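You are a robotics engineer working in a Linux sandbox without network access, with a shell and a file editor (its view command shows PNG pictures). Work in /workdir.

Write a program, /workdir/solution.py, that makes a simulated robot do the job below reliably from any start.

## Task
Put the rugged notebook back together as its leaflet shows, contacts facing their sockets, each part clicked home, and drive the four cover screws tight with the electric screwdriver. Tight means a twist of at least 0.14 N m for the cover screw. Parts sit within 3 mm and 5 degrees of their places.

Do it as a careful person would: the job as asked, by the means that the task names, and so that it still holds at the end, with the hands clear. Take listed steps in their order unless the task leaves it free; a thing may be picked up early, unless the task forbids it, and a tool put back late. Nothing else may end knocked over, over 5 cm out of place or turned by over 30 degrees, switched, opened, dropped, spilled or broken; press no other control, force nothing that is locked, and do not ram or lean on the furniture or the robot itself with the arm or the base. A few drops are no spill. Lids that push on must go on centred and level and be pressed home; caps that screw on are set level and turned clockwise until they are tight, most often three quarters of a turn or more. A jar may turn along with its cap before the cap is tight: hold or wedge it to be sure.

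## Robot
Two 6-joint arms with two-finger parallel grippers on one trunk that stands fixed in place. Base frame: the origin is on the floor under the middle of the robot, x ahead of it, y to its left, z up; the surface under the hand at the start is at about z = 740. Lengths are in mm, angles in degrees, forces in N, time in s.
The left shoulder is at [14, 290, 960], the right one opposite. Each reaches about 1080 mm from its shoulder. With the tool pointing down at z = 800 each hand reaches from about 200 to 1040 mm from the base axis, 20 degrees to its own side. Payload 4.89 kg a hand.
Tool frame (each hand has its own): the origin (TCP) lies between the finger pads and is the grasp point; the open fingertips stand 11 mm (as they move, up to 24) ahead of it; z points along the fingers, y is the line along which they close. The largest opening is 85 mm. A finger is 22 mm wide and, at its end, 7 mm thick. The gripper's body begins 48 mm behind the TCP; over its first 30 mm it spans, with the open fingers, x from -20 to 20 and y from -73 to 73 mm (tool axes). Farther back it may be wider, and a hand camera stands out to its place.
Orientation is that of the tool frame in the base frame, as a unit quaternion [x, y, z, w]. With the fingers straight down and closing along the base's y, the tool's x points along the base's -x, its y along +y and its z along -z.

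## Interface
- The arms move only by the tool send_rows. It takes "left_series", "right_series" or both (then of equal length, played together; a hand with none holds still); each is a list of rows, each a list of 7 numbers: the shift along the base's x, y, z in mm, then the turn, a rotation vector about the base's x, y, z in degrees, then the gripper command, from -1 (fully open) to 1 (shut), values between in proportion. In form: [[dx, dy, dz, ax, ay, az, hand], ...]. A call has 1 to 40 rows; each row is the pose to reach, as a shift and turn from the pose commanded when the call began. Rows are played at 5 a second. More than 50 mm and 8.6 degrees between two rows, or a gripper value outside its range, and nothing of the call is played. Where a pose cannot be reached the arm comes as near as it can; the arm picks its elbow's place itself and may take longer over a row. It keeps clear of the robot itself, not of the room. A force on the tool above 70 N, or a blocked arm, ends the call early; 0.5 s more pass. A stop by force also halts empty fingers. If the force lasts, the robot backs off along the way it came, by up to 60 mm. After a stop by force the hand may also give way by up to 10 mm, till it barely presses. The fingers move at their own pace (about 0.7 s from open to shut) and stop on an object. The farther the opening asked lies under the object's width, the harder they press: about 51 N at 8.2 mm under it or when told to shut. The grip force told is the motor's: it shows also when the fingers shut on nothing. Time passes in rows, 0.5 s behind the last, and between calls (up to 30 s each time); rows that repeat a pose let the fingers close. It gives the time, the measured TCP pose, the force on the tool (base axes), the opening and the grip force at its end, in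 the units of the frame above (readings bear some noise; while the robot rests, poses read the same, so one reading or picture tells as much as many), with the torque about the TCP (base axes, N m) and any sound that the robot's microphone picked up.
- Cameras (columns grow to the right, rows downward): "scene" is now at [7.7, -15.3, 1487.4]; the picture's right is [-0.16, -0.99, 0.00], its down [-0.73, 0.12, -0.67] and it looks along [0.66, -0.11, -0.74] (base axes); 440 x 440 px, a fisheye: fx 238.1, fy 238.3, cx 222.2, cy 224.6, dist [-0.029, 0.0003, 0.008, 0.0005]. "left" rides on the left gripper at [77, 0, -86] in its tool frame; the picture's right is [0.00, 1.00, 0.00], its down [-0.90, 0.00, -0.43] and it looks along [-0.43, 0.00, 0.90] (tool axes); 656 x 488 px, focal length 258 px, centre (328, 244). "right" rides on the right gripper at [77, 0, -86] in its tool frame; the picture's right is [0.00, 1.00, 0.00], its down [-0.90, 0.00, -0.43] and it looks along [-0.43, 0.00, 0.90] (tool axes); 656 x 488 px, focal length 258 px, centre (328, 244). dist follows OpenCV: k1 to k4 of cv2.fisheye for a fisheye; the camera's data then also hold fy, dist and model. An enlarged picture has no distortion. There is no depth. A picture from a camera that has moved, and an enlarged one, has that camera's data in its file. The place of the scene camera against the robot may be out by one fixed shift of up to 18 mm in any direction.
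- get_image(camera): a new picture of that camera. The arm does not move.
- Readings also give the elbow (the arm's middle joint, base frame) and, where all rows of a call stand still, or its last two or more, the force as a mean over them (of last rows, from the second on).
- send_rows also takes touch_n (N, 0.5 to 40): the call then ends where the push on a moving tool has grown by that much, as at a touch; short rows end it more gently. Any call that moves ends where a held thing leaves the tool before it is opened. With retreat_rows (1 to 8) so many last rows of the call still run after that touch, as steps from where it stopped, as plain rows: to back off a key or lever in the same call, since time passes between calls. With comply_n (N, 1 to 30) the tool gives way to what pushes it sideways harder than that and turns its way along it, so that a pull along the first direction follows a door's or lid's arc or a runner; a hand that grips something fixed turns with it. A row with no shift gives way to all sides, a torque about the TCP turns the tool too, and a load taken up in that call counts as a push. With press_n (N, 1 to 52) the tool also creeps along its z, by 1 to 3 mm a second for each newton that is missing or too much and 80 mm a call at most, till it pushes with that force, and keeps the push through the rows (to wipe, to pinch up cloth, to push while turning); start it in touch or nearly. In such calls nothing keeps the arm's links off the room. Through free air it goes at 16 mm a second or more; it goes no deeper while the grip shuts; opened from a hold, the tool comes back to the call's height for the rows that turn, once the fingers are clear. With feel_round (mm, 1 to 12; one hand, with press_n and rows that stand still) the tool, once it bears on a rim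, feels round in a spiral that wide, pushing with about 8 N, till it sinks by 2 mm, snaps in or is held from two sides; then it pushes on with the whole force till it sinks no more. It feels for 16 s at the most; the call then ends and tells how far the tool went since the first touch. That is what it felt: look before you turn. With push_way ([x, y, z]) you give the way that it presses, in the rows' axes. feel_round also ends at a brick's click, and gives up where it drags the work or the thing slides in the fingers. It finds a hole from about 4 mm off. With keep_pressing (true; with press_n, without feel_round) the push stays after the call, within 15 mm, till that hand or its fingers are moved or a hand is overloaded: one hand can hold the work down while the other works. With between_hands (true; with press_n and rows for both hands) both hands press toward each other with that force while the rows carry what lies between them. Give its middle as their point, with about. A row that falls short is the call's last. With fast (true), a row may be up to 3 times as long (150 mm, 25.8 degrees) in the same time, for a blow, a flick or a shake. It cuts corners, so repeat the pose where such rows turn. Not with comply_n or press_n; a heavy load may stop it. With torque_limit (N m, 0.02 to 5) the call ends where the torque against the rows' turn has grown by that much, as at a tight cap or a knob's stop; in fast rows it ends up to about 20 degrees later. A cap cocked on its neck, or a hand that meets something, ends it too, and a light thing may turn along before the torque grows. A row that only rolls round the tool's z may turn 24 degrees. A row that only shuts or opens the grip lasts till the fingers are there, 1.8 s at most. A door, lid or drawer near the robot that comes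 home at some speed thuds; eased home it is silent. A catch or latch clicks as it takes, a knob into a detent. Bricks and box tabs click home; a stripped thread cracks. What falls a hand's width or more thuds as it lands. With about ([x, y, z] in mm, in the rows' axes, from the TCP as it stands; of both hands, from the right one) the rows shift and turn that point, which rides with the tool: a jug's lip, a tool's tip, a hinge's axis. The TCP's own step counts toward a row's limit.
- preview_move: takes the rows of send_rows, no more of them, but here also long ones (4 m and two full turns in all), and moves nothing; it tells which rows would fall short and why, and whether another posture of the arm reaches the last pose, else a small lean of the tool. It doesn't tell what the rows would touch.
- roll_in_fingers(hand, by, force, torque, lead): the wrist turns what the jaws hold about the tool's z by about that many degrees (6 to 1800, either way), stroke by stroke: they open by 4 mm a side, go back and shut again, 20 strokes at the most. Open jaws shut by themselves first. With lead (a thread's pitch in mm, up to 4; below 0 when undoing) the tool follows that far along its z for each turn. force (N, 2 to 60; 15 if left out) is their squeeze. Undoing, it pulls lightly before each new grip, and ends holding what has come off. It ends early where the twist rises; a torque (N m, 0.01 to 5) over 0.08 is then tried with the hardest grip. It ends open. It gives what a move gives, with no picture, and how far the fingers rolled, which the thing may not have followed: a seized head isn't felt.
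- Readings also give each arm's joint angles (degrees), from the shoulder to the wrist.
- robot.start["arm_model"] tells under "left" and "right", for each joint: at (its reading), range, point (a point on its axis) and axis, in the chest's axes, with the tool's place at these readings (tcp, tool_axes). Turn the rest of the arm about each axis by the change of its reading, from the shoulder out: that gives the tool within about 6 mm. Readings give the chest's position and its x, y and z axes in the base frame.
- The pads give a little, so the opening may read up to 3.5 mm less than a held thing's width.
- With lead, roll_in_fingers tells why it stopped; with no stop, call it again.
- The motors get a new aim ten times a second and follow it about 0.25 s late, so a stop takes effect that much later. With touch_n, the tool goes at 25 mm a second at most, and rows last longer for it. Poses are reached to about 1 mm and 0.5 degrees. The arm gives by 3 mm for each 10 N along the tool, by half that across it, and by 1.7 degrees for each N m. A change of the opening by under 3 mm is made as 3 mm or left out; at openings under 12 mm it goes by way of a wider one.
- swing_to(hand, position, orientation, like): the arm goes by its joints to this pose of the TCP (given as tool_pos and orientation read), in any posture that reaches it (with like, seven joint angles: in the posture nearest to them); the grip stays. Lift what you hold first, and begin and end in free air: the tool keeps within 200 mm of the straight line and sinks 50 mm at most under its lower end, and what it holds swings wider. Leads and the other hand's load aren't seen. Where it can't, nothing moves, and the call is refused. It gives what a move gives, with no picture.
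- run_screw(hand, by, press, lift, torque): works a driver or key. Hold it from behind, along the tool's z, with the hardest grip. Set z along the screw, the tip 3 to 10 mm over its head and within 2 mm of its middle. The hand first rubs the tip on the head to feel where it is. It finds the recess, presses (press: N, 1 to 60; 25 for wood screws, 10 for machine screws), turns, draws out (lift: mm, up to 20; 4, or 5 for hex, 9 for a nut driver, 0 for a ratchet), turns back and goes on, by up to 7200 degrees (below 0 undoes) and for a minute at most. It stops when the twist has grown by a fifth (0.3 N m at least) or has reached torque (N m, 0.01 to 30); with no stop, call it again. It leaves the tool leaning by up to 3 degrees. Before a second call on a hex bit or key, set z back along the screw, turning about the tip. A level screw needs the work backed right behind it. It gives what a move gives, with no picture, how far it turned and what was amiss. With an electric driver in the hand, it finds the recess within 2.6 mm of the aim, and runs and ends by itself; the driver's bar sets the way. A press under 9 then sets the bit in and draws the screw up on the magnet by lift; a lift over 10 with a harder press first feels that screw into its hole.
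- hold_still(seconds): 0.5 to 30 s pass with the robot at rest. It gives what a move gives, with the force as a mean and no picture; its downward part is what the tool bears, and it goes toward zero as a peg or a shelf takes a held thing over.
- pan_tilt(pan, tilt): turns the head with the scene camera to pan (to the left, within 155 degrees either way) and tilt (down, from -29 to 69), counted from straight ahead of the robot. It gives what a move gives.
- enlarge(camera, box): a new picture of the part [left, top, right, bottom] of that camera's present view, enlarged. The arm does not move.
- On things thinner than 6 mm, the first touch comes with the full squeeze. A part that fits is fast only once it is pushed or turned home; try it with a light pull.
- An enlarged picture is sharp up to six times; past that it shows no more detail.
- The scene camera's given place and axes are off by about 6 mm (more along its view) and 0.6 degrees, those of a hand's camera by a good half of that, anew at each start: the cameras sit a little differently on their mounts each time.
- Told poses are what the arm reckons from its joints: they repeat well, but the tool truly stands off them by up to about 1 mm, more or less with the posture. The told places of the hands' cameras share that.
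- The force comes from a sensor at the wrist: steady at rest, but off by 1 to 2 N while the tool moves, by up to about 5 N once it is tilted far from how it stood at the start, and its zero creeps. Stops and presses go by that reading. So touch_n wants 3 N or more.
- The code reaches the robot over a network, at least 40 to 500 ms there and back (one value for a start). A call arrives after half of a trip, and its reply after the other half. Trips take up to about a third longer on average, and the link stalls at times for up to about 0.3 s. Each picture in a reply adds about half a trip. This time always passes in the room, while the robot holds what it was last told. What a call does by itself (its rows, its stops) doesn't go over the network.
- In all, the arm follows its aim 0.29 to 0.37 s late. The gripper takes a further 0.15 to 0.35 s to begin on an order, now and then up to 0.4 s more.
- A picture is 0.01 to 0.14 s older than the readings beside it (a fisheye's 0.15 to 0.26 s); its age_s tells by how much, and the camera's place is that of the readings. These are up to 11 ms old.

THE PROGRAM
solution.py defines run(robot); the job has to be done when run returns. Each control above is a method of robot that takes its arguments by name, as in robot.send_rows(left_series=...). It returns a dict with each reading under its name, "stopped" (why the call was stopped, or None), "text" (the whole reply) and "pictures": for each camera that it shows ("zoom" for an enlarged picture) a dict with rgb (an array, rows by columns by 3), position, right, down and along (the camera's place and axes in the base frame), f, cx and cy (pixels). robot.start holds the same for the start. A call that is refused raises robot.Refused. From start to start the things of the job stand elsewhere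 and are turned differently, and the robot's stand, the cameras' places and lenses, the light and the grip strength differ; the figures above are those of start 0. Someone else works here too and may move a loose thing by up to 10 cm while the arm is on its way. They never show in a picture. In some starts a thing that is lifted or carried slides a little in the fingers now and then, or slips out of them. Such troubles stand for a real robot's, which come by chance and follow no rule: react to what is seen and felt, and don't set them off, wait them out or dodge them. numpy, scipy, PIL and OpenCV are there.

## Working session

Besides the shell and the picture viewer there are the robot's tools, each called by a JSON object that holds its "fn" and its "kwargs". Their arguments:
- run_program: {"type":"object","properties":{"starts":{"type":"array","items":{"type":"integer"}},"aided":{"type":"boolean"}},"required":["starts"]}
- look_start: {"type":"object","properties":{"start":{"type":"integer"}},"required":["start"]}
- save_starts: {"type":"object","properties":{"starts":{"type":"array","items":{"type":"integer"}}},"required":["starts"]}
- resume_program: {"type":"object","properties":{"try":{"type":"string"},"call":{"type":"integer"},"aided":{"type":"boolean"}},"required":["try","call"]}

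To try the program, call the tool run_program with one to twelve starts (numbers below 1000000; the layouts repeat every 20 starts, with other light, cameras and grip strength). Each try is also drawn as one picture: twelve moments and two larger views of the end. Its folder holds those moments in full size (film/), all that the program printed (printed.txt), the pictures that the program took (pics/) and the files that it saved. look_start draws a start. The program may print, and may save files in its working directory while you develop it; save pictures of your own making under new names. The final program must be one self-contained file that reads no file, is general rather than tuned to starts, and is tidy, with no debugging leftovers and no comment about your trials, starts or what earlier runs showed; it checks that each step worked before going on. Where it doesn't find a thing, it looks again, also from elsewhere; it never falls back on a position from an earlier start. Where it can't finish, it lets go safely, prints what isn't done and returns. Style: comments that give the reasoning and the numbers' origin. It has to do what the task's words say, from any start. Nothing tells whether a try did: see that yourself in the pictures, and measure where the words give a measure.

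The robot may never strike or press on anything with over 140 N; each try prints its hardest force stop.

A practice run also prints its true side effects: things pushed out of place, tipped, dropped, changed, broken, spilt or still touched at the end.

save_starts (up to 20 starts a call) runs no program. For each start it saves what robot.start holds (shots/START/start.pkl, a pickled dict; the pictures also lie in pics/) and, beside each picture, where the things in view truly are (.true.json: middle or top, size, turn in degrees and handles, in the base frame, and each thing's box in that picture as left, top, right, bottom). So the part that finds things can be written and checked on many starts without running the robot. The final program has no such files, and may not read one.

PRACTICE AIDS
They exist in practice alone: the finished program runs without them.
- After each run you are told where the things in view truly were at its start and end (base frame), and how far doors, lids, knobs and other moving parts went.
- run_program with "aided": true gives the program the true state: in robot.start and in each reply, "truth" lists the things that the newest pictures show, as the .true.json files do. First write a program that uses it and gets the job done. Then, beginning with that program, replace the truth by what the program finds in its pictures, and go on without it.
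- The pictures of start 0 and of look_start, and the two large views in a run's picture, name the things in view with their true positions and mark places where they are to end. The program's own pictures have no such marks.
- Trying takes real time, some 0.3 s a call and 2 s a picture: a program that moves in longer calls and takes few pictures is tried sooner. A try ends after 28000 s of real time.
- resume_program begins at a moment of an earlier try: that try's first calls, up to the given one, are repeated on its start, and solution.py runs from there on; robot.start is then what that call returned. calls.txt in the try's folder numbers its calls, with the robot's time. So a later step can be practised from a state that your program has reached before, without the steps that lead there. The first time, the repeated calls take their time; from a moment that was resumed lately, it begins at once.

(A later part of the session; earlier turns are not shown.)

```bash
cd /workdir; cat dev/src/c_models.py dev/src/d_arm.py
```

```text
# ----------------------------------------------------------------------------------------------
# The things of the job. Sizes are in mm, measured in close pictures. Each thing's frame has its
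# origin in the middle of its underside and, once it is fitted, the same axes as the notebook's.
# ----------------------------------------------------------------------------------------------

TABLE = 740.0    # the height of the table top, from the task

# The notebook lies belly up. Its origin is on the table under the middle of the bay, with y
# toward the optical drive's slot.
DECK = 40.0      # its belly, and the top of the fitted cover
HOLES = [(98, 83), (98, -83), (-98, 83), (-98, -83)]    # the brass nuts that take the screws
NUT_HEIGHT = 37.3
NUT = np.vstack([disc(0, 0, 0, 3.8, YELLOW), disc(0, 0, 0, 1.9, DARK, 12)])
DECK_EDGES = np.vstack([
    rectangle(13.7, 46.1, 122.8, 158.1, 40.4, LIGHT),             # the barcode sticker
    rectangle(-48.1, -13.9, 139.8, 200.3, 40.4, LIGHT),           # the job note
    rectangle(-108.5, 108.5, -93.5, 93.5, 39.3, DARK, 10)])       # the rim of the bay
NOTEBOOK_EDGES = np.vstack([DECK_EDGES] + [disc(x, y, NUT_HEIGHT, 3.8, YELLOW) for x, y in HOLES])

MEMORY_EDGES = np.vstack([
    rectangle(-33.9, 33.9, -15, 15, 2, GREEN)[23:],               # the board, but for its row of contacts
    line((-31.8, -12.2, 2), (31.8, -12.2, 2), YELLOW, (0, 1, 0)),  # the contacts' inner end
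    rectangle(-22.1, 22.1, -5.6, 7.6, 3.5, LIGHT, 2)])            # the label
DISK_EDGES = np.vstack([
    rectangle(-34.2, 34.2, -49.2, 49.2, 7, EITHER, 6),            # the bright metal case
    rectangle(-29.1, 29.1, -35.9, 44.2, 7, LIGHT),                # the label, set back from the plug
    rectangle(1.4, 13.5, 17.4, 38.6, 7, DARK, 2),                 # its logo and barcode, which tell its ends apart
    rectangle(-22, -12, -27, -6.5, 7, DARK),
    block(-1.85, 1.85, -13.6, 13.6, 7, 18.6, BLUE, 2)])           # the tab
BATTERY_EDGES = np.vstack([
    block(-26.9, 26.9, -64.9, 64.9, 0.4, 16.3, DARK, 4),
    rectangle(-27.2, -20.9, 27.9, 50.1, 17.1, YELLOW, 1.5)])      # the contact patch
DRIVE_EDGES = np.vstack([
    rectangle(24.5, 51.4, -49.5, 21.5, 12.3, YELLOW),             # the laser warning
    rectangle(-51.7, -31.6, -32.7, 33.4, 12.3, EITHER, 4),        # the white label
    line((-64, -65.2, 12.3), (64, -65.2, 12.3), EITHER, (0, -1, 0), 6),
    line((-64, -65, 12.3), (-64, 60, 12.3), EITHER, (-1, 0, 0), 6),
    line((64, -65, 12.3), (64, 60, 12.3), EITHER, (1, 0, 0), 6),
    line((-64, 73, 22.3), (64, 73, 22.3), DARK, (0, 1, 0), 4, FAR_SIDE),    # the black bezel
    line((-64, 73, 0.3), (64, 73, 0.3), DARK, (0, 1, 0), 4, NEAR_SIDE),
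    line((-64, 63, 22.3), (64, 63, 22.3), DARK, (0, -1, 0), 4, FAR_SIDE),
    line((-64, 63, 12.3), (64, 63, 12.3), DARK, (0, -1, 0), 4, NEAR_SIDE)])
COVER_EDGES = np.vstack([
    rectangle(-108.1, 108.1, -93.1, 93.1, 3, EITHER, 8),
    rectangle(40.05, 62.45, 40, 70.4, 3, LIGHT, 2),               # the test sticker
    rectangle(-42, -20, -74.8, -21.9, 3, DARK),                   # the two vents
    rectangle(-70, -48, -74.8, -21.9, 3, DARK)] + [disc(x, y, 3, 3.1, EITHER, 8) for x, y in HOLES])

STAND_EDGES = np.vstack([rectangle(-15, 15, -61, 61, 10, BLUE), rectangle(-15, 15, -61, 61, 0, BLUE, 3, NEAR_SIDE)])
STAND_HOLES = [(0, y, 4) for y in (45, 15, -15, -45)]    # where the screws' tips rest
# A screw's origin is its tip. It is 16 long with a head of 9 by 4, which shows as a grey disc on the stand's blue.
SCREW_LENGTH = 16.0
SCREW_ON_BLUE = disc(0, 0, 15.5, 4.45, YELLOW, 24)

# The driver's origin is the white cross on the end of its handle, with the bit 220 below it.
DRIVER_LENGTH = 220.0
CROSS_ARM = np.vstack([line((1.2, 1.2, 0), (5.1, 1.2, 0), LIGHT, (0, 1, 0), 1.1),
                       line((1.2, -1.2, 0), (5.1, -1.2, 0), LIGHT, (0, -1, 0), 1.1),
                       line((5.1, -1.2, 0), (5.1, 1.2, 0), LIGHT, (1, 0, 0), 1.1)])
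DRIVER_EDGES = np.vstack([placed(CROSS_ARM, spin(turn)) for turn in (0, 90, 180, 270)]
                         + [rounded_block((-21, -21, -107.4), (21, 21, 0), 6.25, BLUE, 4)])
BLOCK_HEIGHT, BLOCK_DEPTH = 70.0, 64.0    # the wooden block that it stands in, and how deep
BLOCK_HOLE = disc(0, 0, 0, 4.4, DARK)
BLOCK_EDGES = np.vstack([block(-35, 35, -52.5, 52.5, 0, BLOCK_HEIGHT, YELLOW, 8), placed(BLOCK_HOLE, shift(z=BLOCK_HEIGHT))])


class Thing:
    """`rest` is the height of its origin as it is laid out, `grain` the mm to a pixel that a search for it needs."""

    def __init__(self, name, edges, rest, grain, outline=None):
        self.name, self.edges, self.rest, self.grain = name, edges, rest, grain
        self.outline = edges if outline is None else outline    # the edges to search with, all near one level
        self.radius = norm(edges[:, :2], axis=1).max()
        self.pose = None    # where it was last seen


class Part(Thing):
    """`grip` is the hand's pose in the part's frame, `width` what lies between the pads and `opening`
    what the fingers may open to in the bay. `seat` is the part's place in the notebook's frame."""

    def __init__(self, name, edges, rest, grain, grip, width, opening, seat):
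        super().__init__(name, edges, rest, grain)
        self.grip, self.width, self.opening, self.seat = grip, width, opening, pose(seat)


def parts_in_order():
    """The leaflet's steps. The grips leave the fingertips just clear of whatever lies under the pads."""
    return [Part("memory module", MEMORY_EDGES, TABLE + 14, 1.5, shift(z=19.7), 30, 44, (-52, 56.7, 24)),
            Part("hard disk", DISK_EDGES, TABLE, 1.5, shift(z=33) @ spin(90), 4.2, 20, (-50, -30.3, 17)),
            Part("battery", BATTERY_EDGES, TABLE, 2, shift(z=25) @ spin(90), 54, 68, (55.8, 0, 17)),
            Part("optical drive", DRIVE_EDGES, TABLE + 19.3, 2, shift(0, 68, 37.9), 9.9, 22, (0.3, 172.5, 19.8)),
            Part("base cover", COVER_EDGES, TABLE, 2.5, shift(z=28.5), 12.9, 28, (0, 0, 37))]


# ----------------------------------------------------------------------------------------------
# One arm. Poses are those of the hand's frame: the tool's, turned so that it has the base's
# axes when the fingers point down and close along y. Its camera is then on the robot's side.
# ----------------------------------------------------------------------------------------------

TOOL_TO_HAND = np.diag([-1.0, 1, -1, 1])
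OPEN = 85.0
# From robot.start["arm_model"]: the stretched arm, its sideways offset, the wrist's two links and its roll range.
ARM_LENGTH, ARM_OFFSET, WRIST_LINK, HAND_LENGTH, ROLL_RANGE = 816.9, 133.0, 100.0, 242.0, 175.0
ROW_SHIFT, ROW_TURN = 48.0, 8.3    # just under what a row may hold


class Trouble(Exception):
    """A step has not worked."""


class Dropped(Trouble):
    """What the hand held has left it."""


def finger_length(opening):
    """How far the fingertips stand ahead of the TCP; measured by touching a flat top."""
    return np.interp(opening, (0, 10, 20, 30, 40, 62, 85), (23.9, 24.2, 24.2, 23.5, 22.4, 18.4, 11.0))


def raised(frame, height):
    return shift(z=height) @ frame


def zoom_box(pixels, size):
    """The box round these pixels that has the picture's shape, lies inside it and enlarges six times at most."""
    low, high = pixels.min(0), pixels.max(0)
    half = np.clip(max((high - low) / size), 1 / 6, 1) * size / 2
    middle = np.clip((low + high) / 2, half, size - half)
    return [int(round(value)) for value in (*(middle - half), *(middle + half))]


class Arm:
    def __init__(self, robot, side):
        self.robot, self.side, self.sign = robot, side, 1 if side == "left" else -1
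        self.shoulder = np.add(robot.start["chest position"], robot.start["arm_model"][side]["point"][0])
        self.opening = OPEN
        self.load = None       # the width of what the fingers hold
        self.heard = ""        # the replies since the caller last cleared it
        self.offset = np.zeros(3)    # what the told poses are out by; the two arms disagree by a mm or two
        self.read(robot.start)
        self.aim = self.pose   # rows count from the pose last commanded, so that is kept track of
        self.mount = np.eye(4)
        self.lens = View(robot.start["pictures"][side])
        self.camera = inv(self.pose) @ self.lens.told

    def read(self, reply):
        tool = pose(reply[self.side + "_tool_pos"] + self.offset)
        tool[:3, :3] = Rotation.from_quat(reply[self.side + "_orientation"]).as_matrix()
        self.pose = tool @ TOOL_TO_HAND
        self.width, self.force = reply[self.side + "_width"], np.array(reply[self.side + "_wrist_force"])
        self.stopped = reply["stopped"] or ""
        self.heard += reply["text"]

    def call(self, control, **arguments):
        self.read(getattr(self.robot, control)(**arguments))
        # Shut fingers close up when their load goes; 2 mm is under the width of the thinnest one, the disk's tab.
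        if self.load and ("left the tool" in self.stopped or self.width < max(2.0, 0.75 * self.load)):
            self.load, self.aim = None, self.pose
            raise Dropped("it slipped out of the fingers")

    def correct(self, mount, offset):
        self.mount, self.offset = mount, self.offset + offset
        self.pose, self.aim = pose(offset) @ self.pose, pose(offset) @ self.aim

    # -- What the arm can reach

    def bearing(self, hand):
        """The direction of the upright plane that the arm's long links lie in."""
        x, y, _ = apply(hand, (0, 0, HAND_LENGTH)) - self.shoulder
        return np.degrees(np.arctan2(y, x) + self.sign * np.arcsin(min(1, ARM_OFFSET / np.hypot(x, y))))

    def roll(self, hand):
        return wrap(yaw_of(hand) - self.bearing(hand))

    def spare_reach(self, hand):
        across = spin(self.bearing(hand))[:3, 1]
        forearm_end = (apply(hand, (0, 0, HAND_LENGTH)) + self.sign * ARM_OFFSET * across
                       - WRIST_LINK * unit(np.cross(across, hand[:3, 2])))
        return ARM_LENGTH - norm(forearm_end - self.shoulder)

    def within_reach(self, hand, pivot, spare=10.0):
        """The pose, leant toward the shoulder about `pivot` by as little as brings it into reach."""
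        axis = unit(np.cross(np.subtract(pivot, self.shoulder), (0, 0, 1)))
        for angle in np.arange(0, 40, 0.25):
            leant = pose(pivot, angle * axis) @ pose(np.negative(pivot)) @ hand
            if self.spare_reach(leant) >= spare:
                return leant
        raise Trouble("it lies out of reach")

    # -- Moving

    def path(self, start, goal, step=ROW_SHIFT, turn=ROW_TURN):
        """The poses along a straight line. The hand turns the way round that keeps its roll in range."""
        first, last = (np.concatenate([end[:3, 3], lean_and_yaw(end)[0], [self.bearing(end) + self.roll(end)]])
                       for end in (start, goal))
        way = last - first
        count = int(max(norm(way[:3]) / step, 1.03 * norm(way[3:]) / turn)) + 1
        return [pose(row[:3], row[3:6]) @ spin(row[6]) for row in np.linspace(first, last, count + 1)[1:]]

    def play(self, poses, **options):
        """Sends the poses as rows, 40 to a call and well short of half a turn. Tells if all were played."""
        while poses:
            rows = [[*(each[:3, 3] - self.aim[:3, 3]), *rotation_vector(each @ inv(self.aim)),
                     1 - 2 * self.opening / OPEN] for each in poses[:40]]
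            rows = list(itertools.takewhile(lambda row: norm(row[3:6]) < 150, rows))
            self.call("send_rows", **{self.side + "_series": np.round(rows, 3).tolist()}, **options)
            if self.stopped:
                self.aim = self.pose
                return False
            self.aim, poses = poses[len(rows) - 1], poses[len(rows):]
        return True

    def go(self, goal, step=None, settle=0):
        """A move through free air, at half speed with a load. `settle` rows let it come fully to rest."""
        pace = 0.6 if self.load else 1.0
        for _ in range(3):
            if not self.play(self.path(self.aim, goal, step or pace * ROW_SHIFT, pace * ROW_TURN) + [goal] * settle):
                raise Trouble("the arm was stopped on its way")
            if norm(self.pose[:3, 3] - goal[:3, 3]) < (1.5 if settle else 4.0):
                return
            self.aim = self.pose
        raise Trouble("the arm does not get where it is sent")

    def feel(self, start, goal, force=4.0, step=2.0):
        """Goes to `start` and creeps on to `goal`. Tells whether it touched something on the way."""
        self.go(start, settle=1)
        self.aim = self.pose    # so that the first row takes out what the arm is still off by
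        return not self.play([start] + self.path(start, goal, step, 1.0) + [goal], touch_n=force)

    def press(self, force, **options):
        """Pushes on for 1.6 s. This leaves the commanded pose deep in the work: `back_off` has to follow."""
        self.play([self.aim] * 8, press_n=force, **options)

    def back_off(self, way=(0, 0, 1)):
        """One long row, longer than the 25 mm that the arm gives under the hardest press."""
        self.play([pose(np.multiply(way, 45.0)) @ self.aim] * 2)
        self.aim = self.pose

    def set_fingers(self, opening):
        self.opening, self.load = opening, None
        self.play([self.aim] * 4)

    def grip(self, width):
        """Shuts the fingers and checks that they have met a thing of this width."""
        self.set_fingers(0.0)
        if abs(self.width - width) > max(1.5, 0.06 * width):
            return False
        self.load = width
        return True

    # -- Looking

    def look(self, points, margin=6):
        """A picture from the hand's camera, enlarged onto the given points."""
        pixels = self.lens.pixels(apply(inv(self.pose @ self.camera @ self.mount), points))
        box = zoom_box(np.vstack([pixels - margin, pixels + margin]), np.array(self.lens.image.shape[1::-1]))
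        return View(self.robot.enlarge(camera=self.side, box=box)["pictures"]["zoom"], self.mount, self.offset)

    def viewpoint(self, target, height, yaw=0.0, lean=0.0, off=8.0):
        """The hand's pose with its camera `height` over the target, which it sees `off` degrees toward the fingers.

        The picture is clear of the fingers from -18 to 34 degrees, so 8 is the middle of that.
        """
        eye = shift(-height * np.tan(np.radians(off)), 0, height) @ pose(-self.camera[:3, 3])
        return self.within_reach(pose(target, (0, -lean, 0)) @ spin(yaw) @ eye, target)
```

```bash
cd /workdir; cat dev/src/e_bench.py
```

```text
# ----------------------------------------------------------------------------------------------
# The bench: finding things on it and getting about over it
# ----------------------------------------------------------------------------------------------

FOUND = 0.6     # a true fit has 0.8 to 1 of its edges met, a chance one about a half
SURE = 0.8
LEVEL = (4, 4, 0.5, 0.2, 0.2, 4)    # the slack of a thing that lies flat on a known height
LOOSE = (6, 6, 10, 10, 10, 6)       # and of one that may lie askew
HELD = (2, 1, 4, 1.5, 4, 1)         # in the hand's frame: a held thing slides and swings in the plane of the pads
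# The TCP's height on the way. It keeps fingertips and loads over the notebook's feet, 50 above the table,
# and is no higher, so that whatever slips does not fall far.
WAY_HEIGHT = TABLE + 92
# The hand as balls (x, y, z, radius): fingers, both knuckles, body and camera.
HAND_BALLS = np.array([(0, 0, 0, 25), (0, 45, 55, 30), (0, -45, 55, 30), (0, 0, 110, 45), (-77, 0, 86, 30)])
HANDLE_RADIUS = 27.0
# The part of the table that the arms reach, in squares that one enlarged picture resolves.
TILES, TILE_HALF = [(x, y) for x in (450, 780) for y in (165, -165, 495, -495)], 170


def best(fits):
    return max(fits, key=lambda found: found.merit)


def square(middle, half, z):
    return [(middle[0] + x, middle[1] + y, z) for x in (-half, half) for y in (-half, half)]


def search(view, thing, middle, half, z):
    """The best fit of a thing that lies flat on the height z, within `half` of `middle`."""
    step = np.degrees(1.6 * thing.grain / thing.radius)    # a turn that moves its rim by under two pixels
    guesses = candidates(view, thing.outline, middle, half, z, thing.grain, np.arange(-180, 180, step), 4)
    found = best(fit([view], thing.edges, guess, LEVEL, 2 * thing.grain) for guess in guesses)
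    # The parts' outlines look the same end for end, so the other way round always gets a hearing.
    return best([found, fit([view], thing.edges, found.pose @ spin(180), LEVEL, 2 * thing.grain)])


def settle_pose(views, thing, guess):
    """The fit near `guess`; flat on its height unless it fits clearly better askew."""
    flat = fit(views, thing.edges, guess, LEVEL)
    askew = fit(views, thing.edges, guess, LOOSE, 5) if isinstance(thing, Part) else flat
    return askew if askew.merit > flat.merit + 0.08 else flat


class Bench:
    def __init__(self, robot):
        self.robot = robot
        self.arms = [Arm(robot, "left"), Arm(robot, "right")]
        self.notebook = Thing("notebook", NOTEBOOK_EDGES, TABLE, 3)
        self.driver = Thing("screwdriver", DRIVER_EDGES, TABLE + BLOCK_HEIGHT - BLOCK_DEPTH + DRIVER_LENGTH, 1.5,
                            DRIVER_EDGES[(DRIVER_EDGES[:, 2] > -7) & (np.abs(DRIVER_EDGES[:, 5]) < 0.5)])
        self.upright = None                # the top of the standing driver, the one tall thing among the work
        self.scene_offset = np.zeros(3)    # what the scene camera's told place is out by
        self.tiles = []

    # -- Getting about

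    def clearance(self, hand):
        """The gap between the hand and the standing driver."""
        if self.upright is None:
            return np.inf
        offsets = apply(hand, HAND_BALLS[:, :3]) - self.upright
        offsets[:, 2] = np.maximum(offsets[:, 2], 0)
        return min(norm(offsets, axis=1) - HAND_BALLS[:, 3]) - HANDLE_RADIUS

    def move(self, arm, goal, height=WAY_HEIGHT):
        """Up to the way's height, across and down; round the robot's side of the driver where that is in the way."""
        first, last = (arm.within_reach(raised(end, height - end[2, 3]), end[:3, 3], 2) if end[2, 3] < height else end
                       for end in (arm.aim, goal))
        route = [first, last]
        if min(map(self.clearance, arm.path(first, last, 15))) < min(20, *map(self.clearance, route)) - 1:
            lane = self.upright[0] - 150
            route[1:1] = [moved_to(end, (min(end[0, 3], lane), end[1, 3], end[2, 3])) for end in route]
        for point in route:
            if not np.allclose(point, arm.aim) and not np.allclose(point, goal):
                arm.go(point)
        arm.go(goal, settle=1)

    def park(self, arm):
        """Out to its own side, clear of the work, of the other arm and of the scene camera's view."""
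        place = shift(430, arm.sign * 560, TABLE + 310)
        if norm(arm.aim[:3, 3] - place[:3, 3]) > 10:
            self.move(arm, place)

    def travel(self, arm, goal, height=WAY_HEIGHT):
        self.park(self.arms[arm is self.arms[0]])
        self.move(arm, goal, height)

    def arm_for(self, point):
        """The arm that is at work already, if it reaches the point with ease, else the nearer one."""
        return min(self.arms, key=lambda arm: max(750, norm(point - arm.shoulder)) + 0.01 * norm(point - arm.aim[:3, 3]))

    def choose(self, grip, places, turns=(0, 180)):
        """The arm and the variant of the grip that leave most room at each of the thing's `places`.

        The grip may be turned about the fingers, or leant in the plane of the pads where a straight one
        is out of reach. Else the camera is best on the robot's side, away from the leaflet's stand.
        """
        def merit(arm, turn, lean):
            hands = [place @ grip @ spin(turn) @ pose(turn=(0, lean, 0)) for place in places]
            reach = min(min(arm.spare_reach(hand), ROLL_RANGE - abs(arm.roll(hand))) for hand in hands)
            room = min(map(self.clearance, hands))
            return (20 * min(reach, 3) + min(room, 20) - 2 * abs(lean) - 0.05 * abs(yaw_of(hands[0]))
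                    + 0.005 * arm.sign * sum(hand[1, 3] for hand in hands))

        arm, turn, lean = max(itertools.product(self.arms, turns, range(-12, 13)), key=lambda option: merit(*option))
        return arm, grip @ spin(turn) @ pose(turn=(0, lean, 0))

    # -- Finding things

    def survey(self):
        """Enlarged pictures of the whole table from the scene camera, with the arms out of the way."""
        for arm in self.arms:
            self.park(arm)
        scene = self.robot.get_image(camera="scene")["pictures"]["scene"]
        axes, size = np.array([scene["right"], scene["down"], scene["along"]]), np.array(scene["rgb"].shape[1::-1])
        self.tiles = []
        for tile in TILES:
            corners = square(tile, TILE_HALF + 70, TABLE) + square(tile, TILE_HALF - 40, self.driver.rest + 20)
            rays = (np.array(corners) - scene["position"]) @ axes.T
            angles = np.arctan2(norm(rays[:, :2], axis=1), rays[:, 2])    # a fisheye draws angles, near enough
            pixels = (scene["cx"], scene["cy"]) + scene["f"] * angles[:, None] * unit(rays[:, :2])
            picture = self.robot.enlarge(camera="scene", box=zoom_box(pixels, size))["pictures"]["zoom"]
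            self.tiles.append(View(picture))

    def seen_in_survey(self, thing):
        """The likeliest few poses of the thing in the last survey."""
        fits = [search(view, thing, tile, TILE_HALF, thing.rest) for view, tile in zip(self.tiles, TILES)]
        fits.sort(key=lambda found: -found.merit)
        return [pose(self.scene_offset) @ found.pose for found in fits[:3] if found.merit > 0.5]

    def calibrate(self, arm, first):
        """Finds the notebook and how the arm's camera really sits on its mount, from the four nuts.

        Turning the hand tells an offset of the camera from one of the notebook; changes of height
        and lean tell a tilt of the camera from an offset. The first arm says where the notebook
        is, and the second one's readings are shifted to agree.
        """
        nuts, sightings = [(x, y, NUT_HEIGHT) for x, y in HOLES], []
        for yaw, lean, height in ((0, 0, 270), (80, 0, 250), (0, 25, 260), (-80, 0, 250), (0, 0, 200)):
            places = apply(self.notebook.pose, nuts)
            self.travel(arm, arm.viewpoint(places.mean(0), height, yaw, lean))
            view = arm.look(places, margin=35)
            if first and not sightings:
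                found = search(view, self.notebook, places.mean(0), 60, TABLE)
                if found.score < FOUND:
                    raise Trouble("the notebook is not where it seemed to be")
                self.notebook.pose, places = found.pose, apply(found.pose, nuts)
            for nut, place in zip(nuts, places):
                found = best(fit([view], NUT, guess, (5, 5, 3, 0.01, 0.01, 0.01), 1)
                             for guess in candidates(view, NUT, place, 15, place[2], 0.6, [0], 2))
                if found.score > 0.5 and found.seen == 1:
                    sightings.append((view, nut, view.project(found.position)))

        def misses(values):
            notebook, mount = self.notebook.pose @ pose(values[:3], values[3:6]), pose(values[6:9], values[9:])
            # A nut is seen to 0.3 mm from 250 mm off. The notebook lies flat; a camera is out by some mm and 0.5 degrees.
            return np.concatenate([(view.pixels(apply(inv(view.told @ mount) @ notebook, nut)) - pixel)
                                   * 250 / view.focal / 0.3 for view, nut, pixel in sightings]
                                  + [values / (20, 20, 0.7, 0.1, 0.1, 5, 5, 5, 8, 0.5, 0.5, 0.5)])

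        result = least_squares(misses, np.zeros(12), loss="soft_l1")
        if len(sightings) < 12 or np.median(np.abs(result.fun)) > 1:
            raise Trouble("the notebook's nuts do not show clearly")
        seen = self.notebook.pose @ pose(result.x[:3], result.x[3:6])
        if first:
            self.notebook.pose = pose((seen[0, 3], seen[1, 3], TABLE), (0, 0, yaw_of(seen)))
        arm.correct(pose(result.x[6:9], result.x[9:]), (self.notebook.pose - seen)[:3, 3])

    def get_bearings(self):
        """Finds the notebook and the driver from afar, then calibrates the cameras on the notebook."""
        self.robot.pan_tilt(pan=0, tilt=50)
        self.survey()
        notebooks, drivers = self.seen_in_survey(self.notebook), self.seen_in_survey(self.driver)
        if not notebooks or not drivers:
            raise Trouble("the notebook or the screwdriver is not in sight")
        self.notebook.pose, self.upright = notebooks[0], drivers[0][:3, 3]
        for arm in self.arms[::-1]:
            self.calibrate(arm, arm is self.arms[1])
        self.scene_offset = self.scene_offset + (self.notebook.pose - notebooks[0])[:3, 3] * (1, 1, 0)
        self.driver.pose = drivers[0]
        self.locate(self.driver)
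        self.upright = self.driver.pose[:3, 3]

    def examine(self, thing, point, heights):
        """Looks for the thing from right above `point`: close by, then as far off as it may have been moved."""
        for _ in range(3):
            arm = self.arm_for(point)
            hand = arm.viewpoint(point, 170 + thing.radius, off=15)
            while self.clearance(hand) < 15:
                hand = arm.within_reach(shift(-10, 0, 10) @ hand, point)
            arm.opening = OPEN
            self.travel(arm, hand)
            tried = []
            for half, z in itertools.product((35, 140), heights):
                if z == heights[0]:
                    view = arm.look(square(point, half + thing.radius, z))
                tried.append((settle_pose([view], thing, search(view, thing, point, half, z).pose), view))
                if tried[-1][0].merit > SURE:
                    break
            found, view = max(tried, key=lambda each: each[0].merit)
            if found.merit < 0.5:
                return None
            moved, point = norm(found.position[:2] - point[:2]), found.position
            if moved < 50:
                thing.pose = found.pose
                return view if found.merit > FOUND else None
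        return None

    def places_to_look(self, thing):
        if thing.pose is not None:
            yield thing.pose[:3, 3]
        yield from (guess[:3, 3] for guess in self.seen_in_survey(thing))
        self.survey()
        yield from (guess[:3, 3] for guess in self.seen_in_survey(thing))
        yield from (np.array([x, y, thing.rest]) for x in (420, 620, 800) for y in range(500, -501, -250))

    def locate(self, thing, heights=()):
        """Sets the thing's pose and returns the picture that shows it. `heights` are others that it may lie on."""
        for point in self.places_to_look(thing):
            view = self.examine(thing, np.array([point[0], point[1], thing.rest]), [thing.rest, *heights])
            if view:
                return view
        raise Trouble(f"the {thing.name} is nowhere to be seen")

    def check_notebook(self, arm):
        """Corrects the notebook's pose from where the hand stands, which takes out the arm's own error there."""
        view = arm.look(apply(self.notebook.pose, NOTEBOOK_EDGES[:, :3]))
        found = fit([view], NOTEBOOK_EDGES, self.notebook.pose, (0.5, 0.5, 0.1, 0.02, 0.02, 0.1), 1.5)
        return found.pose if found.score > 0.3 else self.notebook.pose

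    def true_grip(self, arm, thing, grip):
        """The hand's pose in the held thing's frame as its camera shows it, since things slide in the fingers."""
        edges = placed(thing.edges, inv(grip))
        view = arm.look(apply(arm.pose, edges[:, :3]), margin=20)
        fits = []
        for slide, swing in itertools.product((0, 4, 8), (0, 5, -5)):
            fits.append(fit([view], edges, arm.pose @ pose((0, 0, -slide), (0, swing, 0)), HELD))
            if fits[-1].score > SURE:
                break
        return grip @ inv(best(fits).pose) @ arm.pose
```

```bash
cd /workdir; cat dev/src/f_job.py; cat dev/tail.py; cat dev/build.py; cat dev/rv.py; cat dev/ed.py
```

```text
# ----------------------------------------------------------------------------------------------
# The job
# ----------------------------------------------------------------------------------------------

TRIES = 6
SLOT_FACE = 235.0       # the notebook's side with the drive's slot, in its frame
SCREW_GRIP = shift(z=31.2)    # the fingertips 1 mm over the stand, with the head between the pads' ends
SCREW_WIDTH, SCREW_OPENING = 8.7, 20.0
SCREW_SET = 33.4        # the height in the notebook's frame at which a screw's tip meets its thread
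HEAD_LOOSE, HEAD_TIGHT = 48.0, 44.0    # and those of its head's top before and after driving
DRIVER_GRIP = shift(z=-26)    # high enough for the camera to see the cross under the palm
DRIVER_WIDTH, DRIVER_OPENING = 42.2, 70.0


class Job(Bench):
    def __init__(self, robot):
        super().__init__(robot)
        self.parts = parts_in_order()
        self.stand = Thing("screw stand", STAND_EDGES, TABLE, 2)
        self.block = Thing("tool block", BLOCK_EDGES, TABLE, 2)
        self.tight = []

    def steps(self):
        """The job's steps in their order, each with the words for it."""
        yield "finding the notebook and the screwdriver", self.get_bearings, ()
        for part in self.parts:
            yield f"fitting the {part.name}", self.slide_in if part.edges is DRIVE_EDGES else self.lay_in, (part,)
        for number, hole in enumerate(HOLES, 1):
            yield f"setting screw {number} in its hole", self.set_screw, (hole,)
        yield "driving the screws and putting the screwdriver back", self.drive_screws, ()

    # -- The parts

    def grasp(self, arm, hand, width, opening):
        """Comes down round a thing and grips it."""
        if arm.feel(raised(hand, 15), hand):
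            # Fingertips that meet the top that the thing lies on need room to grow longer as they shut.
            if arm.pose[2, 3] - hand[2, 3] > 6:
                raise Trouble("the fingers came down on something")
            arm.go(raised(arm.pose, finger_length(width) - finger_length(opening) + 0.6))
        if not arm.grip(width):
            arm.set_fingers(opening)
            raise Trouble("the fingers did not close on it")

    def pick(self, part):
        """Finds the part and grips it; returns the arm and its hand's pose in the part's frame."""
        seat = self.notebook.pose @ part.seat
        overview = self.locate(part, (TABLE, seat[2, 3], TABLE + 28, TABLE + DECK))
        arm, grip = self.choose(part.grip, [part.pose, seat])
        arm.opening = part.opening
        self.travel(arm, arm.within_reach(raised(part.pose @ grip, 45), part.pose[:3, 3], 2))
        # A last look, in case it was moved meanwhile; with the first one it gives the pose in depth too.
        view = arm.look(apply(part.pose, part.edges[:, :3]), margin=15)
        found = settle_pose([overview, view], part, part.pose)
        if fit([view], part.edges, found.pose, np.full(6, 0.3), 1).score < 0.4:
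            raise Trouble("it no longer lies where it was seen")
        part.pose = found.pose
        self.grasp(arm, part.pose @ grip, part.width, part.opening)
        arm.heard = ""
        return arm, inv(part.pose) @ arm.pose

    def click_home(self, arm, **options):
        """Presses ever harder until the catch is heard; catches take up to 45 N."""
        for force in (25, 38, 52):
            if "snap" not in arm.heard:
                arm.press(force, **options)
        return "snap" in arm.heard

    def check_seated(self, arm, part):
        seat = self.notebook.pose @ part.seat
        self.travel(arm, arm.viewpoint(seat[:3, 3], 120 + part.radius))
        found = fit([arm.look(apply(seat, part.edges[:, :3]), margin=15)], part.edges, seat, (2, 2, 2, 2, 2, 2))
        part.pose = found.pose

    def lay_in(self, part):
        """Lowers a part into the bay and presses it home."""
        arm, grip = self.pick(part)
        try:
            if part.edges is COVER_EDGES:    # turning on the way would swing a corner into the tool block
                self.move(arm, moved_to(self.notebook.pose @ grip, (*arm.aim[:2, 3], WAY_HEIGHT)))
            for _ in range(3):
                hand = self.notebook.pose @ part.seat @ grip
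                self.travel(arm, raised(hand, max(WAY_HEIGHT - hand[2, 3], 20)))
                grip = self.true_grip(arm, part, grip)
                hand = self.check_notebook(arm) @ part.seat @ grip
                arm.feel(raised(hand, 14), raised(hand, -4))
                # A light push that gives way sideways lets the guides' bevels centre it.
                arm.press(12, comply_n=2)
                if arm.pose[2, 3] - hand[2, 3] < 3:
                    break
                arm.back_off()
            else:
                raise Trouble("it does not go down into its place")
            clicked = self.click_home(arm, comply_n=3)
        except Dropped:
            part.pose = arm.pose @ inv(grip)
            raise
        arm.set_fingers(min(part.opening, part.width + 10))
        arm.back_off()
        self.check_seated(arm, part)
        if not clicked:
            raise Trouble("it did not click")

    def slide_in(self, part):
        """Slides the drive into its slot by the bezel, then pushes it home with the shut fingers."""
        arm, grip = self.pick(part)
        inward = -self.notebook.pose[:3, 1]
        try:
            out = (inv(self.notebook.pose @ part.seat) @ part.pose)[1, 3]
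            if out > 127:    # its nose is outside the slot: square it up 10 mm before that, clear of its foam pad
                out = 138
                ready = self.notebook.pose @ part.seat @ shift(0, out, 8) @ grip
                arm.go(raised(arm.aim, max(8, ready[2, 3] - arm.aim[2, 3])), step=10)
                arm.go(ready, step=15, settle=1)
            grip = self.true_grip(arm, part, grip)
            seat = self.check_notebook(arm) @ part.seat
            # It stops 22 mm short, while there is room for the finger between bezel and notebook.
            if arm.feel(seat @ shift(y=out) @ grip, seat @ shift(y=22) @ grip, force=10, step=4):
                arm.go(pose(-12 * inward) @ arm.aim, step=5)
                arm.set_fingers(part.opening)
                part.pose = arm.pose @ inv(grip)
                raise Trouble("it caught in the slot")
        except Dropped:
            part.pose = arm.pose @ inv(grip)
            raise
        arm.set_fingers(part.opening)
        arm.go(raised(arm.aim, 30))
        # The bezel's face is at y = 73 and the shut fingers are 12 thick there; x = -6 keeps them off the eject button.
        arm.opening = 0.0
        pushing = seat @ shift(-6, 73 + 12, 28.5)
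        arm.go(pushing @ shift(0, 32, 39), settle=2)
        arm.go(pushing @ shift(y=32), step=15)
        arm.feel(arm.aim, pushing @ shift(y=-6), force=8)
        clicked = self.click_home(arm, push_way=inward.tolist())
        arm.back_off(-inward)
        self.check_seated(arm, part)
        if not clicked:
            raise Trouble("it did not click")

    # -- The screws

    def screw_on_stand(self, view, place):
        return fit([view], SCREW_ON_BLUE, place, (1, 1, 0.2, 0.01, 0.01, 0.01), 1.5)

    def set_screw(self, hole):
        """Takes a screw from the stand by its head and stands it in the hole. The bit is not magnetic."""
        view = self.locate(self.stand)
        places = [pose(apply(self.stand.pose, each)) for each in STAND_HOLES]
        found = best(self.screw_on_stand(view, place) for place in places)
        if found.score < 0.5:
            raise Trouble("there is no screw on the stand")
        arm, grip = self.choose(SCREW_GRIP, [found.pose], (0, 90, -90))
        arm.opening = SCREW_OPENING
        self.travel(arm, arm.within_reach(raised(found.pose @ grip, 35), found.position, 2))
        found = self.screw_on_stand(arm.look(square(found.position, 12, TABLE + 16)), found.pose)
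        if found.score < 0.4:
            raise Trouble("the screw no longer stands where it was seen")
        self.grasp(arm, found.pose @ grip, SCREW_WIDTH, SCREW_OPENING)
        grip = inv(pose(found.position, (0, 0, yaw_of(arm.pose)))) @ arm.pose
        grip[1, 3] = 0
        arm.go(raised(arm.aim, 16), step=6)
        hand = self.notebook.pose @ shift(*hole, SCREW_SET) @ grip
        self.travel(arm, raised(hand, WAY_HEIGHT - hand[2, 3]))
        arm.look(square(apply(arm.pose @ inv(grip), (0, 0, 8)), 12, arm.pose[2, 3] - 23))
        arm.feel(raised(hand, 12), raised(hand, -4), force=3, step=1)
        if abs(arm.pose[2, 3] - hand[2, 3]) > 1.8:
            arm.play([arm.aim] * 8, press_n=8, feel_round=4)
        arm.set_fingers(SCREW_OPENING)
        arm.back_off()
        arm.look(square(apply(self.notebook.pose, (*hole, DECK)), 12, TABLE + DECK))

    def way_out(self, arm, grip, mouth, yaw):
        """The hand's poses from the driver standing in its block to its tip 16 mm over it.

        At the end of the arm's reach the driver tips a little about the hole's mouth, as the loose fit allows.
        """
        return [arm.within_reach(pose(mouth, (0, 0, yaw)) @ shift(z=DRIVER_LENGTH - BLOCK_DEPTH + lift) @ grip, mouth, 1)
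                for lift in np.arange(0, BLOCK_DEPTH + 17, 4)]

    def take_driver(self):
        overview = self.locate(self.driver)
        self.upright = None
        arm, grip = self.choose(DRIVER_GRIP, [self.driver.pose], (0, 90, 180, 270))
        self.upright = self.driver.pose[:3, 3]
        arm.opening = DRIVER_OPENING
        self.travel(arm, arm.within_reach(raised(self.driver.pose @ grip, 60), self.upright, 2), self.upright[2] + 34)
        view = arm.look(apply(self.driver.pose, DRIVER_EDGES[:, :3]), margin=15)
        found = fit([overview, view], DRIVER_EDGES, self.driver.pose, (3, 3, 0.5, 1, 1, 3))
        if found.score < FOUND:
            raise Trouble("the screwdriver no longer stands where it was seen")
        mouth = apply(found.pose, (0, 0, BLOCK_DEPTH - DRIVER_LENGTH))
        self.block.pose = pose((*mouth[:2], TABLE), (0, 0, yaw_of(found.pose)))
        self.grasp(arm, found.pose @ grip, DRIVER_WIDTH, DRIVER_OPENING)
        self.upright = None
        grip = self.true_grip(arm, self.driver, grip)
        if not arm.play(self.way_out(arm, grip, mouth, yaw_of(found.pose))):
            raise Trouble("the screwdriver sticks in its block")
        return arm, grip

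    def over(self, place, grip, height):
        """The hand's pose that holds the driver upright, its tip `height` over `place`, its camera toward the robot."""
        return pose(place, (0, 0, -yaw_of(grip))) @ shift(z=DRIVER_LENGTH + height) @ grip

    def drive_screws(self):
        arm, grip = self.take_driver()
        for hole in HOLES:
            for _ in range(3):
                if hole in self.tight:
                    break
                head = apply(self.notebook.pose, (*hole, HEAD_LOOSE))
                self.move(arm, arm.within_reach(self.over(head, grip, 35), head, 2))
                grip = self.true_grip(arm, self.driver, grip)
                arm.go(self.over(head, grip, 6), step=15, settle=2)
                arm.look(square(head, 15, head[2]))
                arm.call("run_screw", hand=arm.side, by=7200, press=12, lift=4)
                tip = apply(arm.pose @ inv(grip), (0, 0, -DRIVER_LENGTH))
                if "twist has grown" in arm.stopped and tip[2] < TABLE + HEAD_TIGHT:
                    self.tight.append(hole)
                arm.aim = arm.pose
                arm.back_off()
        self.put_driver_back(arm, grip)
        if len(self.tight) < len(HOLES):
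            raise Trouble("a screw is not tight")

    def put_driver_back(self, arm, grip):
        mouth = apply(self.block.pose, (0, 0, BLOCK_HEIGHT))
        aside = mouth + (-60, arm.sign * 90, 0)
        self.move(arm, arm.within_reach(self.over(aside, grip, 16), aside, 2))
        view = arm.look(square(mouth, 110, mouth[2]))
        found = search(view, self.block, mouth, 40, TABLE)
        if found.merit > 0.5:
            found = fit([view], BLOCK_HOLE, found.pose @ shift(z=BLOCK_HEIGHT), (2, 2, 0.1, 0.01, 0.01, 0.01))
            mouth = found.position
        yaw = yaw_of(self.driver.pose)
        arm.go(self.way_out(arm, grip, mouth, yaw)[-1], settle=1)
        grip = self.true_grip(arm, self.driver, grip)
        way = self.way_out(arm, grip, mouth, yaw)[::-1]
        arm.go(way[0], settle=1)
        arm.play(way, touch_n=6)
        if arm.pose[2, 3] - way[-1][2, 3] > 8:
            raise Trouble("the screwdriver does not go into its block")
        arm.set_fingers(DRIVER_OPENING)
        arm.go(arm.within_reach(raised(arm.aim, 60), arm.aim[:3, 3], 2))
        self.upright = self.driver.pose[:3, 3]

    def let_go(self):
        for arm in self.arms:
            if arm.load:
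                arm.feel(arm.aim, raised(arm.aim, -100), step=4)
                arm.set_fingers(arm.load + 10)


def run(robot):
    job = Job(robot)
    steps = list(job.steps())
    while steps:
        words, step, arguments = steps[0]
        for _ in range(TRIES):
            try:
                step(*arguments)
                steps.pop(0)
                break
            except Trouble as trouble:
                print(f"{words}: {trouble}")
                job.let_go()
        else:
            break
    for arm in job.arms:
        job.park(arm)
    print("Not done: " + "; ".join(step[0] for step in steps) if steps else "The notebook is back together.")


# ---------------- development logging (not part of the final program) ----------------
import sys, pickle, time, traceback, os, copy
cv2.setNumThreads(1)
_L = open('log.txt', 'a', buffering=1)
def LOG(*a): print(*a, file=_L)
def _x(T): return ' '.join(f'{v:.1f}' for v in np.r_[T[:3, 3], lean_and_yaw(T)[0][:2], yaw_of(T)])
OFF = {}
class _Proxy:
    def __init__(s, r): s.r = r; s.start = r.start; s.Refused = r.Refused; s.n = 0; s.t = 0; s.truth = {}
    def __getattr__(s, name):
        def f(**kw):
            r = getattr(s.r, name)(**kw); s.n += 1; s.t = r.get('t', s.t)
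            for t in r.get('truth') or []:
                if 'size' in t and t['name'] != 'cover screw': s.truth[t['name']] = t
            if name in ('enlarge', 'get_image'):
                T = [f"{t['name'].split()[-1]}{[int(c) for c in t['centre']]}y{t.get('yaw'):.0f}t{t.get('tilt'):.0f}" for t in r.get('truth') or [] if 'size' in t and t['name'].split()[-1] in ('module','disk','pack','drive','cover','screw','screwdriver')]
                LOG(f'#{s.n} t{s.t:.0f}', name, kw.get('camera'), kw.get('box'), *(T if kw.get('camera') != 'scene' else [])); return r
            h = kw.get('hand') or ('left' if 'left_series' in kw else 'right')
            rows = kw.get(h + '_series'); opt = {k: v for k, v in kw.items() if not k.endswith('series') and k != 'hand'}
            T = pose(r[h + '_tool_pos'] + OFF.get(h, np.zeros(3))); T[:3, :3] = Rotation.from_quat(r[h + '_orientation']).as_matrix()
            extra = [l[:200] for l in r['text'].split('\n') if not l.startswith(('left_', 'right_', 'chest', 'head', 't:', 'stopped', 'truth')) and 'joints allow' not in l]
            LOG(f'#{s.n} t{s.t:.0f}', h[0], name if not rows else f'r{len(rows)}', opt or '', '[' + _x(T @ TOOL_TO_HAND) + ']', 'F', r[h + '_wrist_force'], 'w', r[h + '_width'], (r['stopped'] or '')[:70], extra or '')
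            return r
        return f
def _show(v):
    if isinstance(v, np.ndarray): return '[' + _x(v) + ']' if v.shape == (4, 4) else str(np.round(v, 1)) if v.size < 8 else ''
    if isinstance(v, Fit): return f'Fit({_x(v.pose)} s{v.score:.2f} v{v.seen:.2f})'
    if isinstance(v, Thing): return v.name + ('' if v.pose is None else '@' + _x(v.pose))
    if isinstance(v, Arm): return v.side
    if isinstance(v, (tuple, list)): return '(' + ','.join(_show(x) for x in v) + ')'
    return str(v) if isinstance(v, (int, float, str, bool, type(None))) else ''
def _wrap(owner, name):
    g = owner[name] if isinstance(owner, dict) else getattr(owner, name)
    def f(*a, **k):
        t0 = time.process_time(); r = g(*a, **k)
        if sys._getframe(1).f_code.co_name != 'seen_in_survey' or r.merit > .45: LOG('   ', name, *[_show(x) for x in a if isinstance(x, (Thing, Arm))], '->', _show(r), f'{time.process_time() - t0:.1f}s')
        return r
    if isinstance(owner, dict): owner[name] = f
    else: setattr(owner, name, f)
for _n in ('search', 'settle_pose'): _wrap(globals(), _n)
for _n in DEV_WRAP: _wrap(Job, _n)
_fit = fit
def fit(*a, **k):
    r = _fit(*a, **k); c = sys._getframe(1).f_code.co_name
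    if c not in ('search', 'settle_pose', '<genexpr>', '<listcomp>'): LOG('      fit', c, _show(r), 'd', _x(inv(a[2]) @ r.pose))
    return r
_steps = Job.steps
def _state(job):
    return dict(mounts=[a.mount for a in job.arms], offsets=[a.offset for a in job.arms], things={k: v.pose for k, v in vars(job).items() if isinstance(v, Thing)}, parts=[p.pose for p in job.parts],
                plain={k: v for k, v in vars(job).items() if not isinstance(v, Thing) and k not in ('robot', 'arms', 'parts')}, opening=[a.opening for a in job.arms], aim=[a.aim for a in job.arms])
def _dev_steps(job):
    first = 0
    if RESUME:
        st = pickle.load(open(RESUME, 'rb')); first = st['k']; job.robot.n = st['n']
        for a, m, o, aim, f in zip(job.arms, st['mounts'], st['opening'], st['aim'], st['offsets']): a.correct(m, f); a.opening, a.aim = o, aim; OFF[a.side] = a.offset
        for k, v in st['things'].items(): getattr(job, k).pose = v
        for p, v in zip(job.parts, st['parts']): p.pose = v
        vars(job).update(st['plain']); tiles = []
        for d in job.tiles: v = View.__new__(View); vars(v).update(d, image=d['image'].astype(np.float32)); tiles.append(v)
        job.tiles = tiles
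    for k, (words, step, args) in enumerate(_steps(job)):
        if k < first or k >= STOP: continue
        def f(*a, k=k, words=words, step=step):
            LOG('=====', k, words, 'call', job.robot.n); st = _state(job)
            st['plain']['tiles'] = [dict(vars(v), image=v.image.astype(np.uint8)) for v in job.tiles]
            pickle.dump(dict(st, k=k, n=job.robot.n), open(f'state{job.robot.n}.pkl', 'wb'))
            try: step(*a)
            except Trouble as e: LOG('!!!!! TROUBLE', words, e); raise
            OFF.update({a.side: a.offset for a in job.arms})
            if k == 0: LOG('offsets', *[np.round(a.offset, 1) for a in job.arms], 'mounts', *[np.round(np.r_[a.mount[:3, 3], rotation_vector(a.mount)], 2) for a in job.arms], 'N', _x(job.notebook.pose))
        yield words, f, args
Job.steps = _dev_steps
_run = run
def run(robot):
    p = _Proxy(robot)
    try: _run(p)
    except Exception: LOG(traceback.format_exc()); print(traceback.format_exc()[-600:])
    LOG('END t', p.t, 'cpu', time.process_time())
import glob,sys
src=''.join(open(f).read() for f in sorted(glob.glob('/workdir/dev/src/*.py')))
a=dict(x.split('=',1) for x in sys.argv[1:] if '=' in x)
if 'final' not in sys.argv:
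    src+=f"\nRESUME={a.get('resume')!r}\nSTOP={a.get('stop',99)}\nDEV_WRAP=[n for n in ('choose','true_grip','check_notebook','seen_in_survey','calibrate','locate') if hasattr(Job,n)]\n"+open('/workdir/dev/tail.py').read()
    if 'extra' in a: src+=open(a['extra']).read()
open('/workdir/solution.py','w').write(src); compile(src,'solution.py','exec'); print(src.count('\n'),'lines')
exec(open('/workdir/dev/dv.py').read())
import re
for f in sorted(glob.glob('/workdir/dev/src/[d-z]_*.py')): exec(compile(open(f).read(),f,'exec'))
def T6(v):
    v=[float(x) for x in (v.split() if isinstance(v,str) else v)]; return pose(v[:3],(v[3],v[4],0))@spin(v[5])
class Run:
    def __init__(s,name):
        s.d='/workdir/runs/'+name; s.L=open(s.d+'/log.txt').read().split('\n')
        st=sorted(glob.glob(s.d+'/state*.pkl'),key=lambda f:int(re.findall(r'state(\d+)',f)[0]))
        s.st=pickle.load(open(st[-1],'rb')); s.mount=dict(zip(('left','right'),s.st['mounts'])); s.off=dict(zip(('left','right'),s.st.get('offsets',[(0,0,0)]*2))); s.N=s.st['things']['notebook']
        s.calls={int(l.split()[0][1:]):(i,l) for i,l in enumerate(s.L) if l.startswith('#')}
        fs=sorted([f for f in glob.glob(s.d+'/pics/*.png') if not os.path.basename(f).startswith('000')],key=lambda f:int(os.path.basename(f).split('_')[0]))
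        ns=[n for n,(i,l) in s.calls.items() if l.split()[2] in('enlarge','get_image')]
        s.files=dict(zip(ns[::-1],fs[::-1]))
    def view(s,n):
        h=s.calls[n][1].split()[3]; f=s.files[n]
        return View(loadpic(f),s.mount.get(h,np.eye(4)),s.off.get(h,(0,0,0)))
    def hand(s,n):
        h=s.calls[n][1].split()[3][0]
        for k in range(n,0,-1):
            l=s.calls[k][1]
            if l.split()[2]==h: return T6(re.search(r' \[([-\d. ]+)\] F',l).group(1))
    def before(s,pat):
        "call numbers of the last picture before each line that matches"
        out=[];n=None;step=None
        for l in s.L:
            if l.startswith('====='): step=int(l.split()[1])
            if l.startswith('#') and ' enlarge ' in l: n=int(l.split()[0][1:])
            if re.search(pat,l) and (not out or out[-1][0]!=n): out.append((n,step,l))
        return out
PARTS=parts_in_order()
def flip(im): return im[::-1,::-1].copy()
def sub(p,*pairs):
    import glob
    p=glob.glob('/workdir/dev/src/'+p+'_*.py')[0] if len(p)==1 else p
    s=open(p).read()
    for a,b in zip(pairs[::2],pairs[1::2]):
        assert s.count(a)==1,(s.count(a),a); s=s.replace(a,b)
    open(p,'w').write(s)
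```

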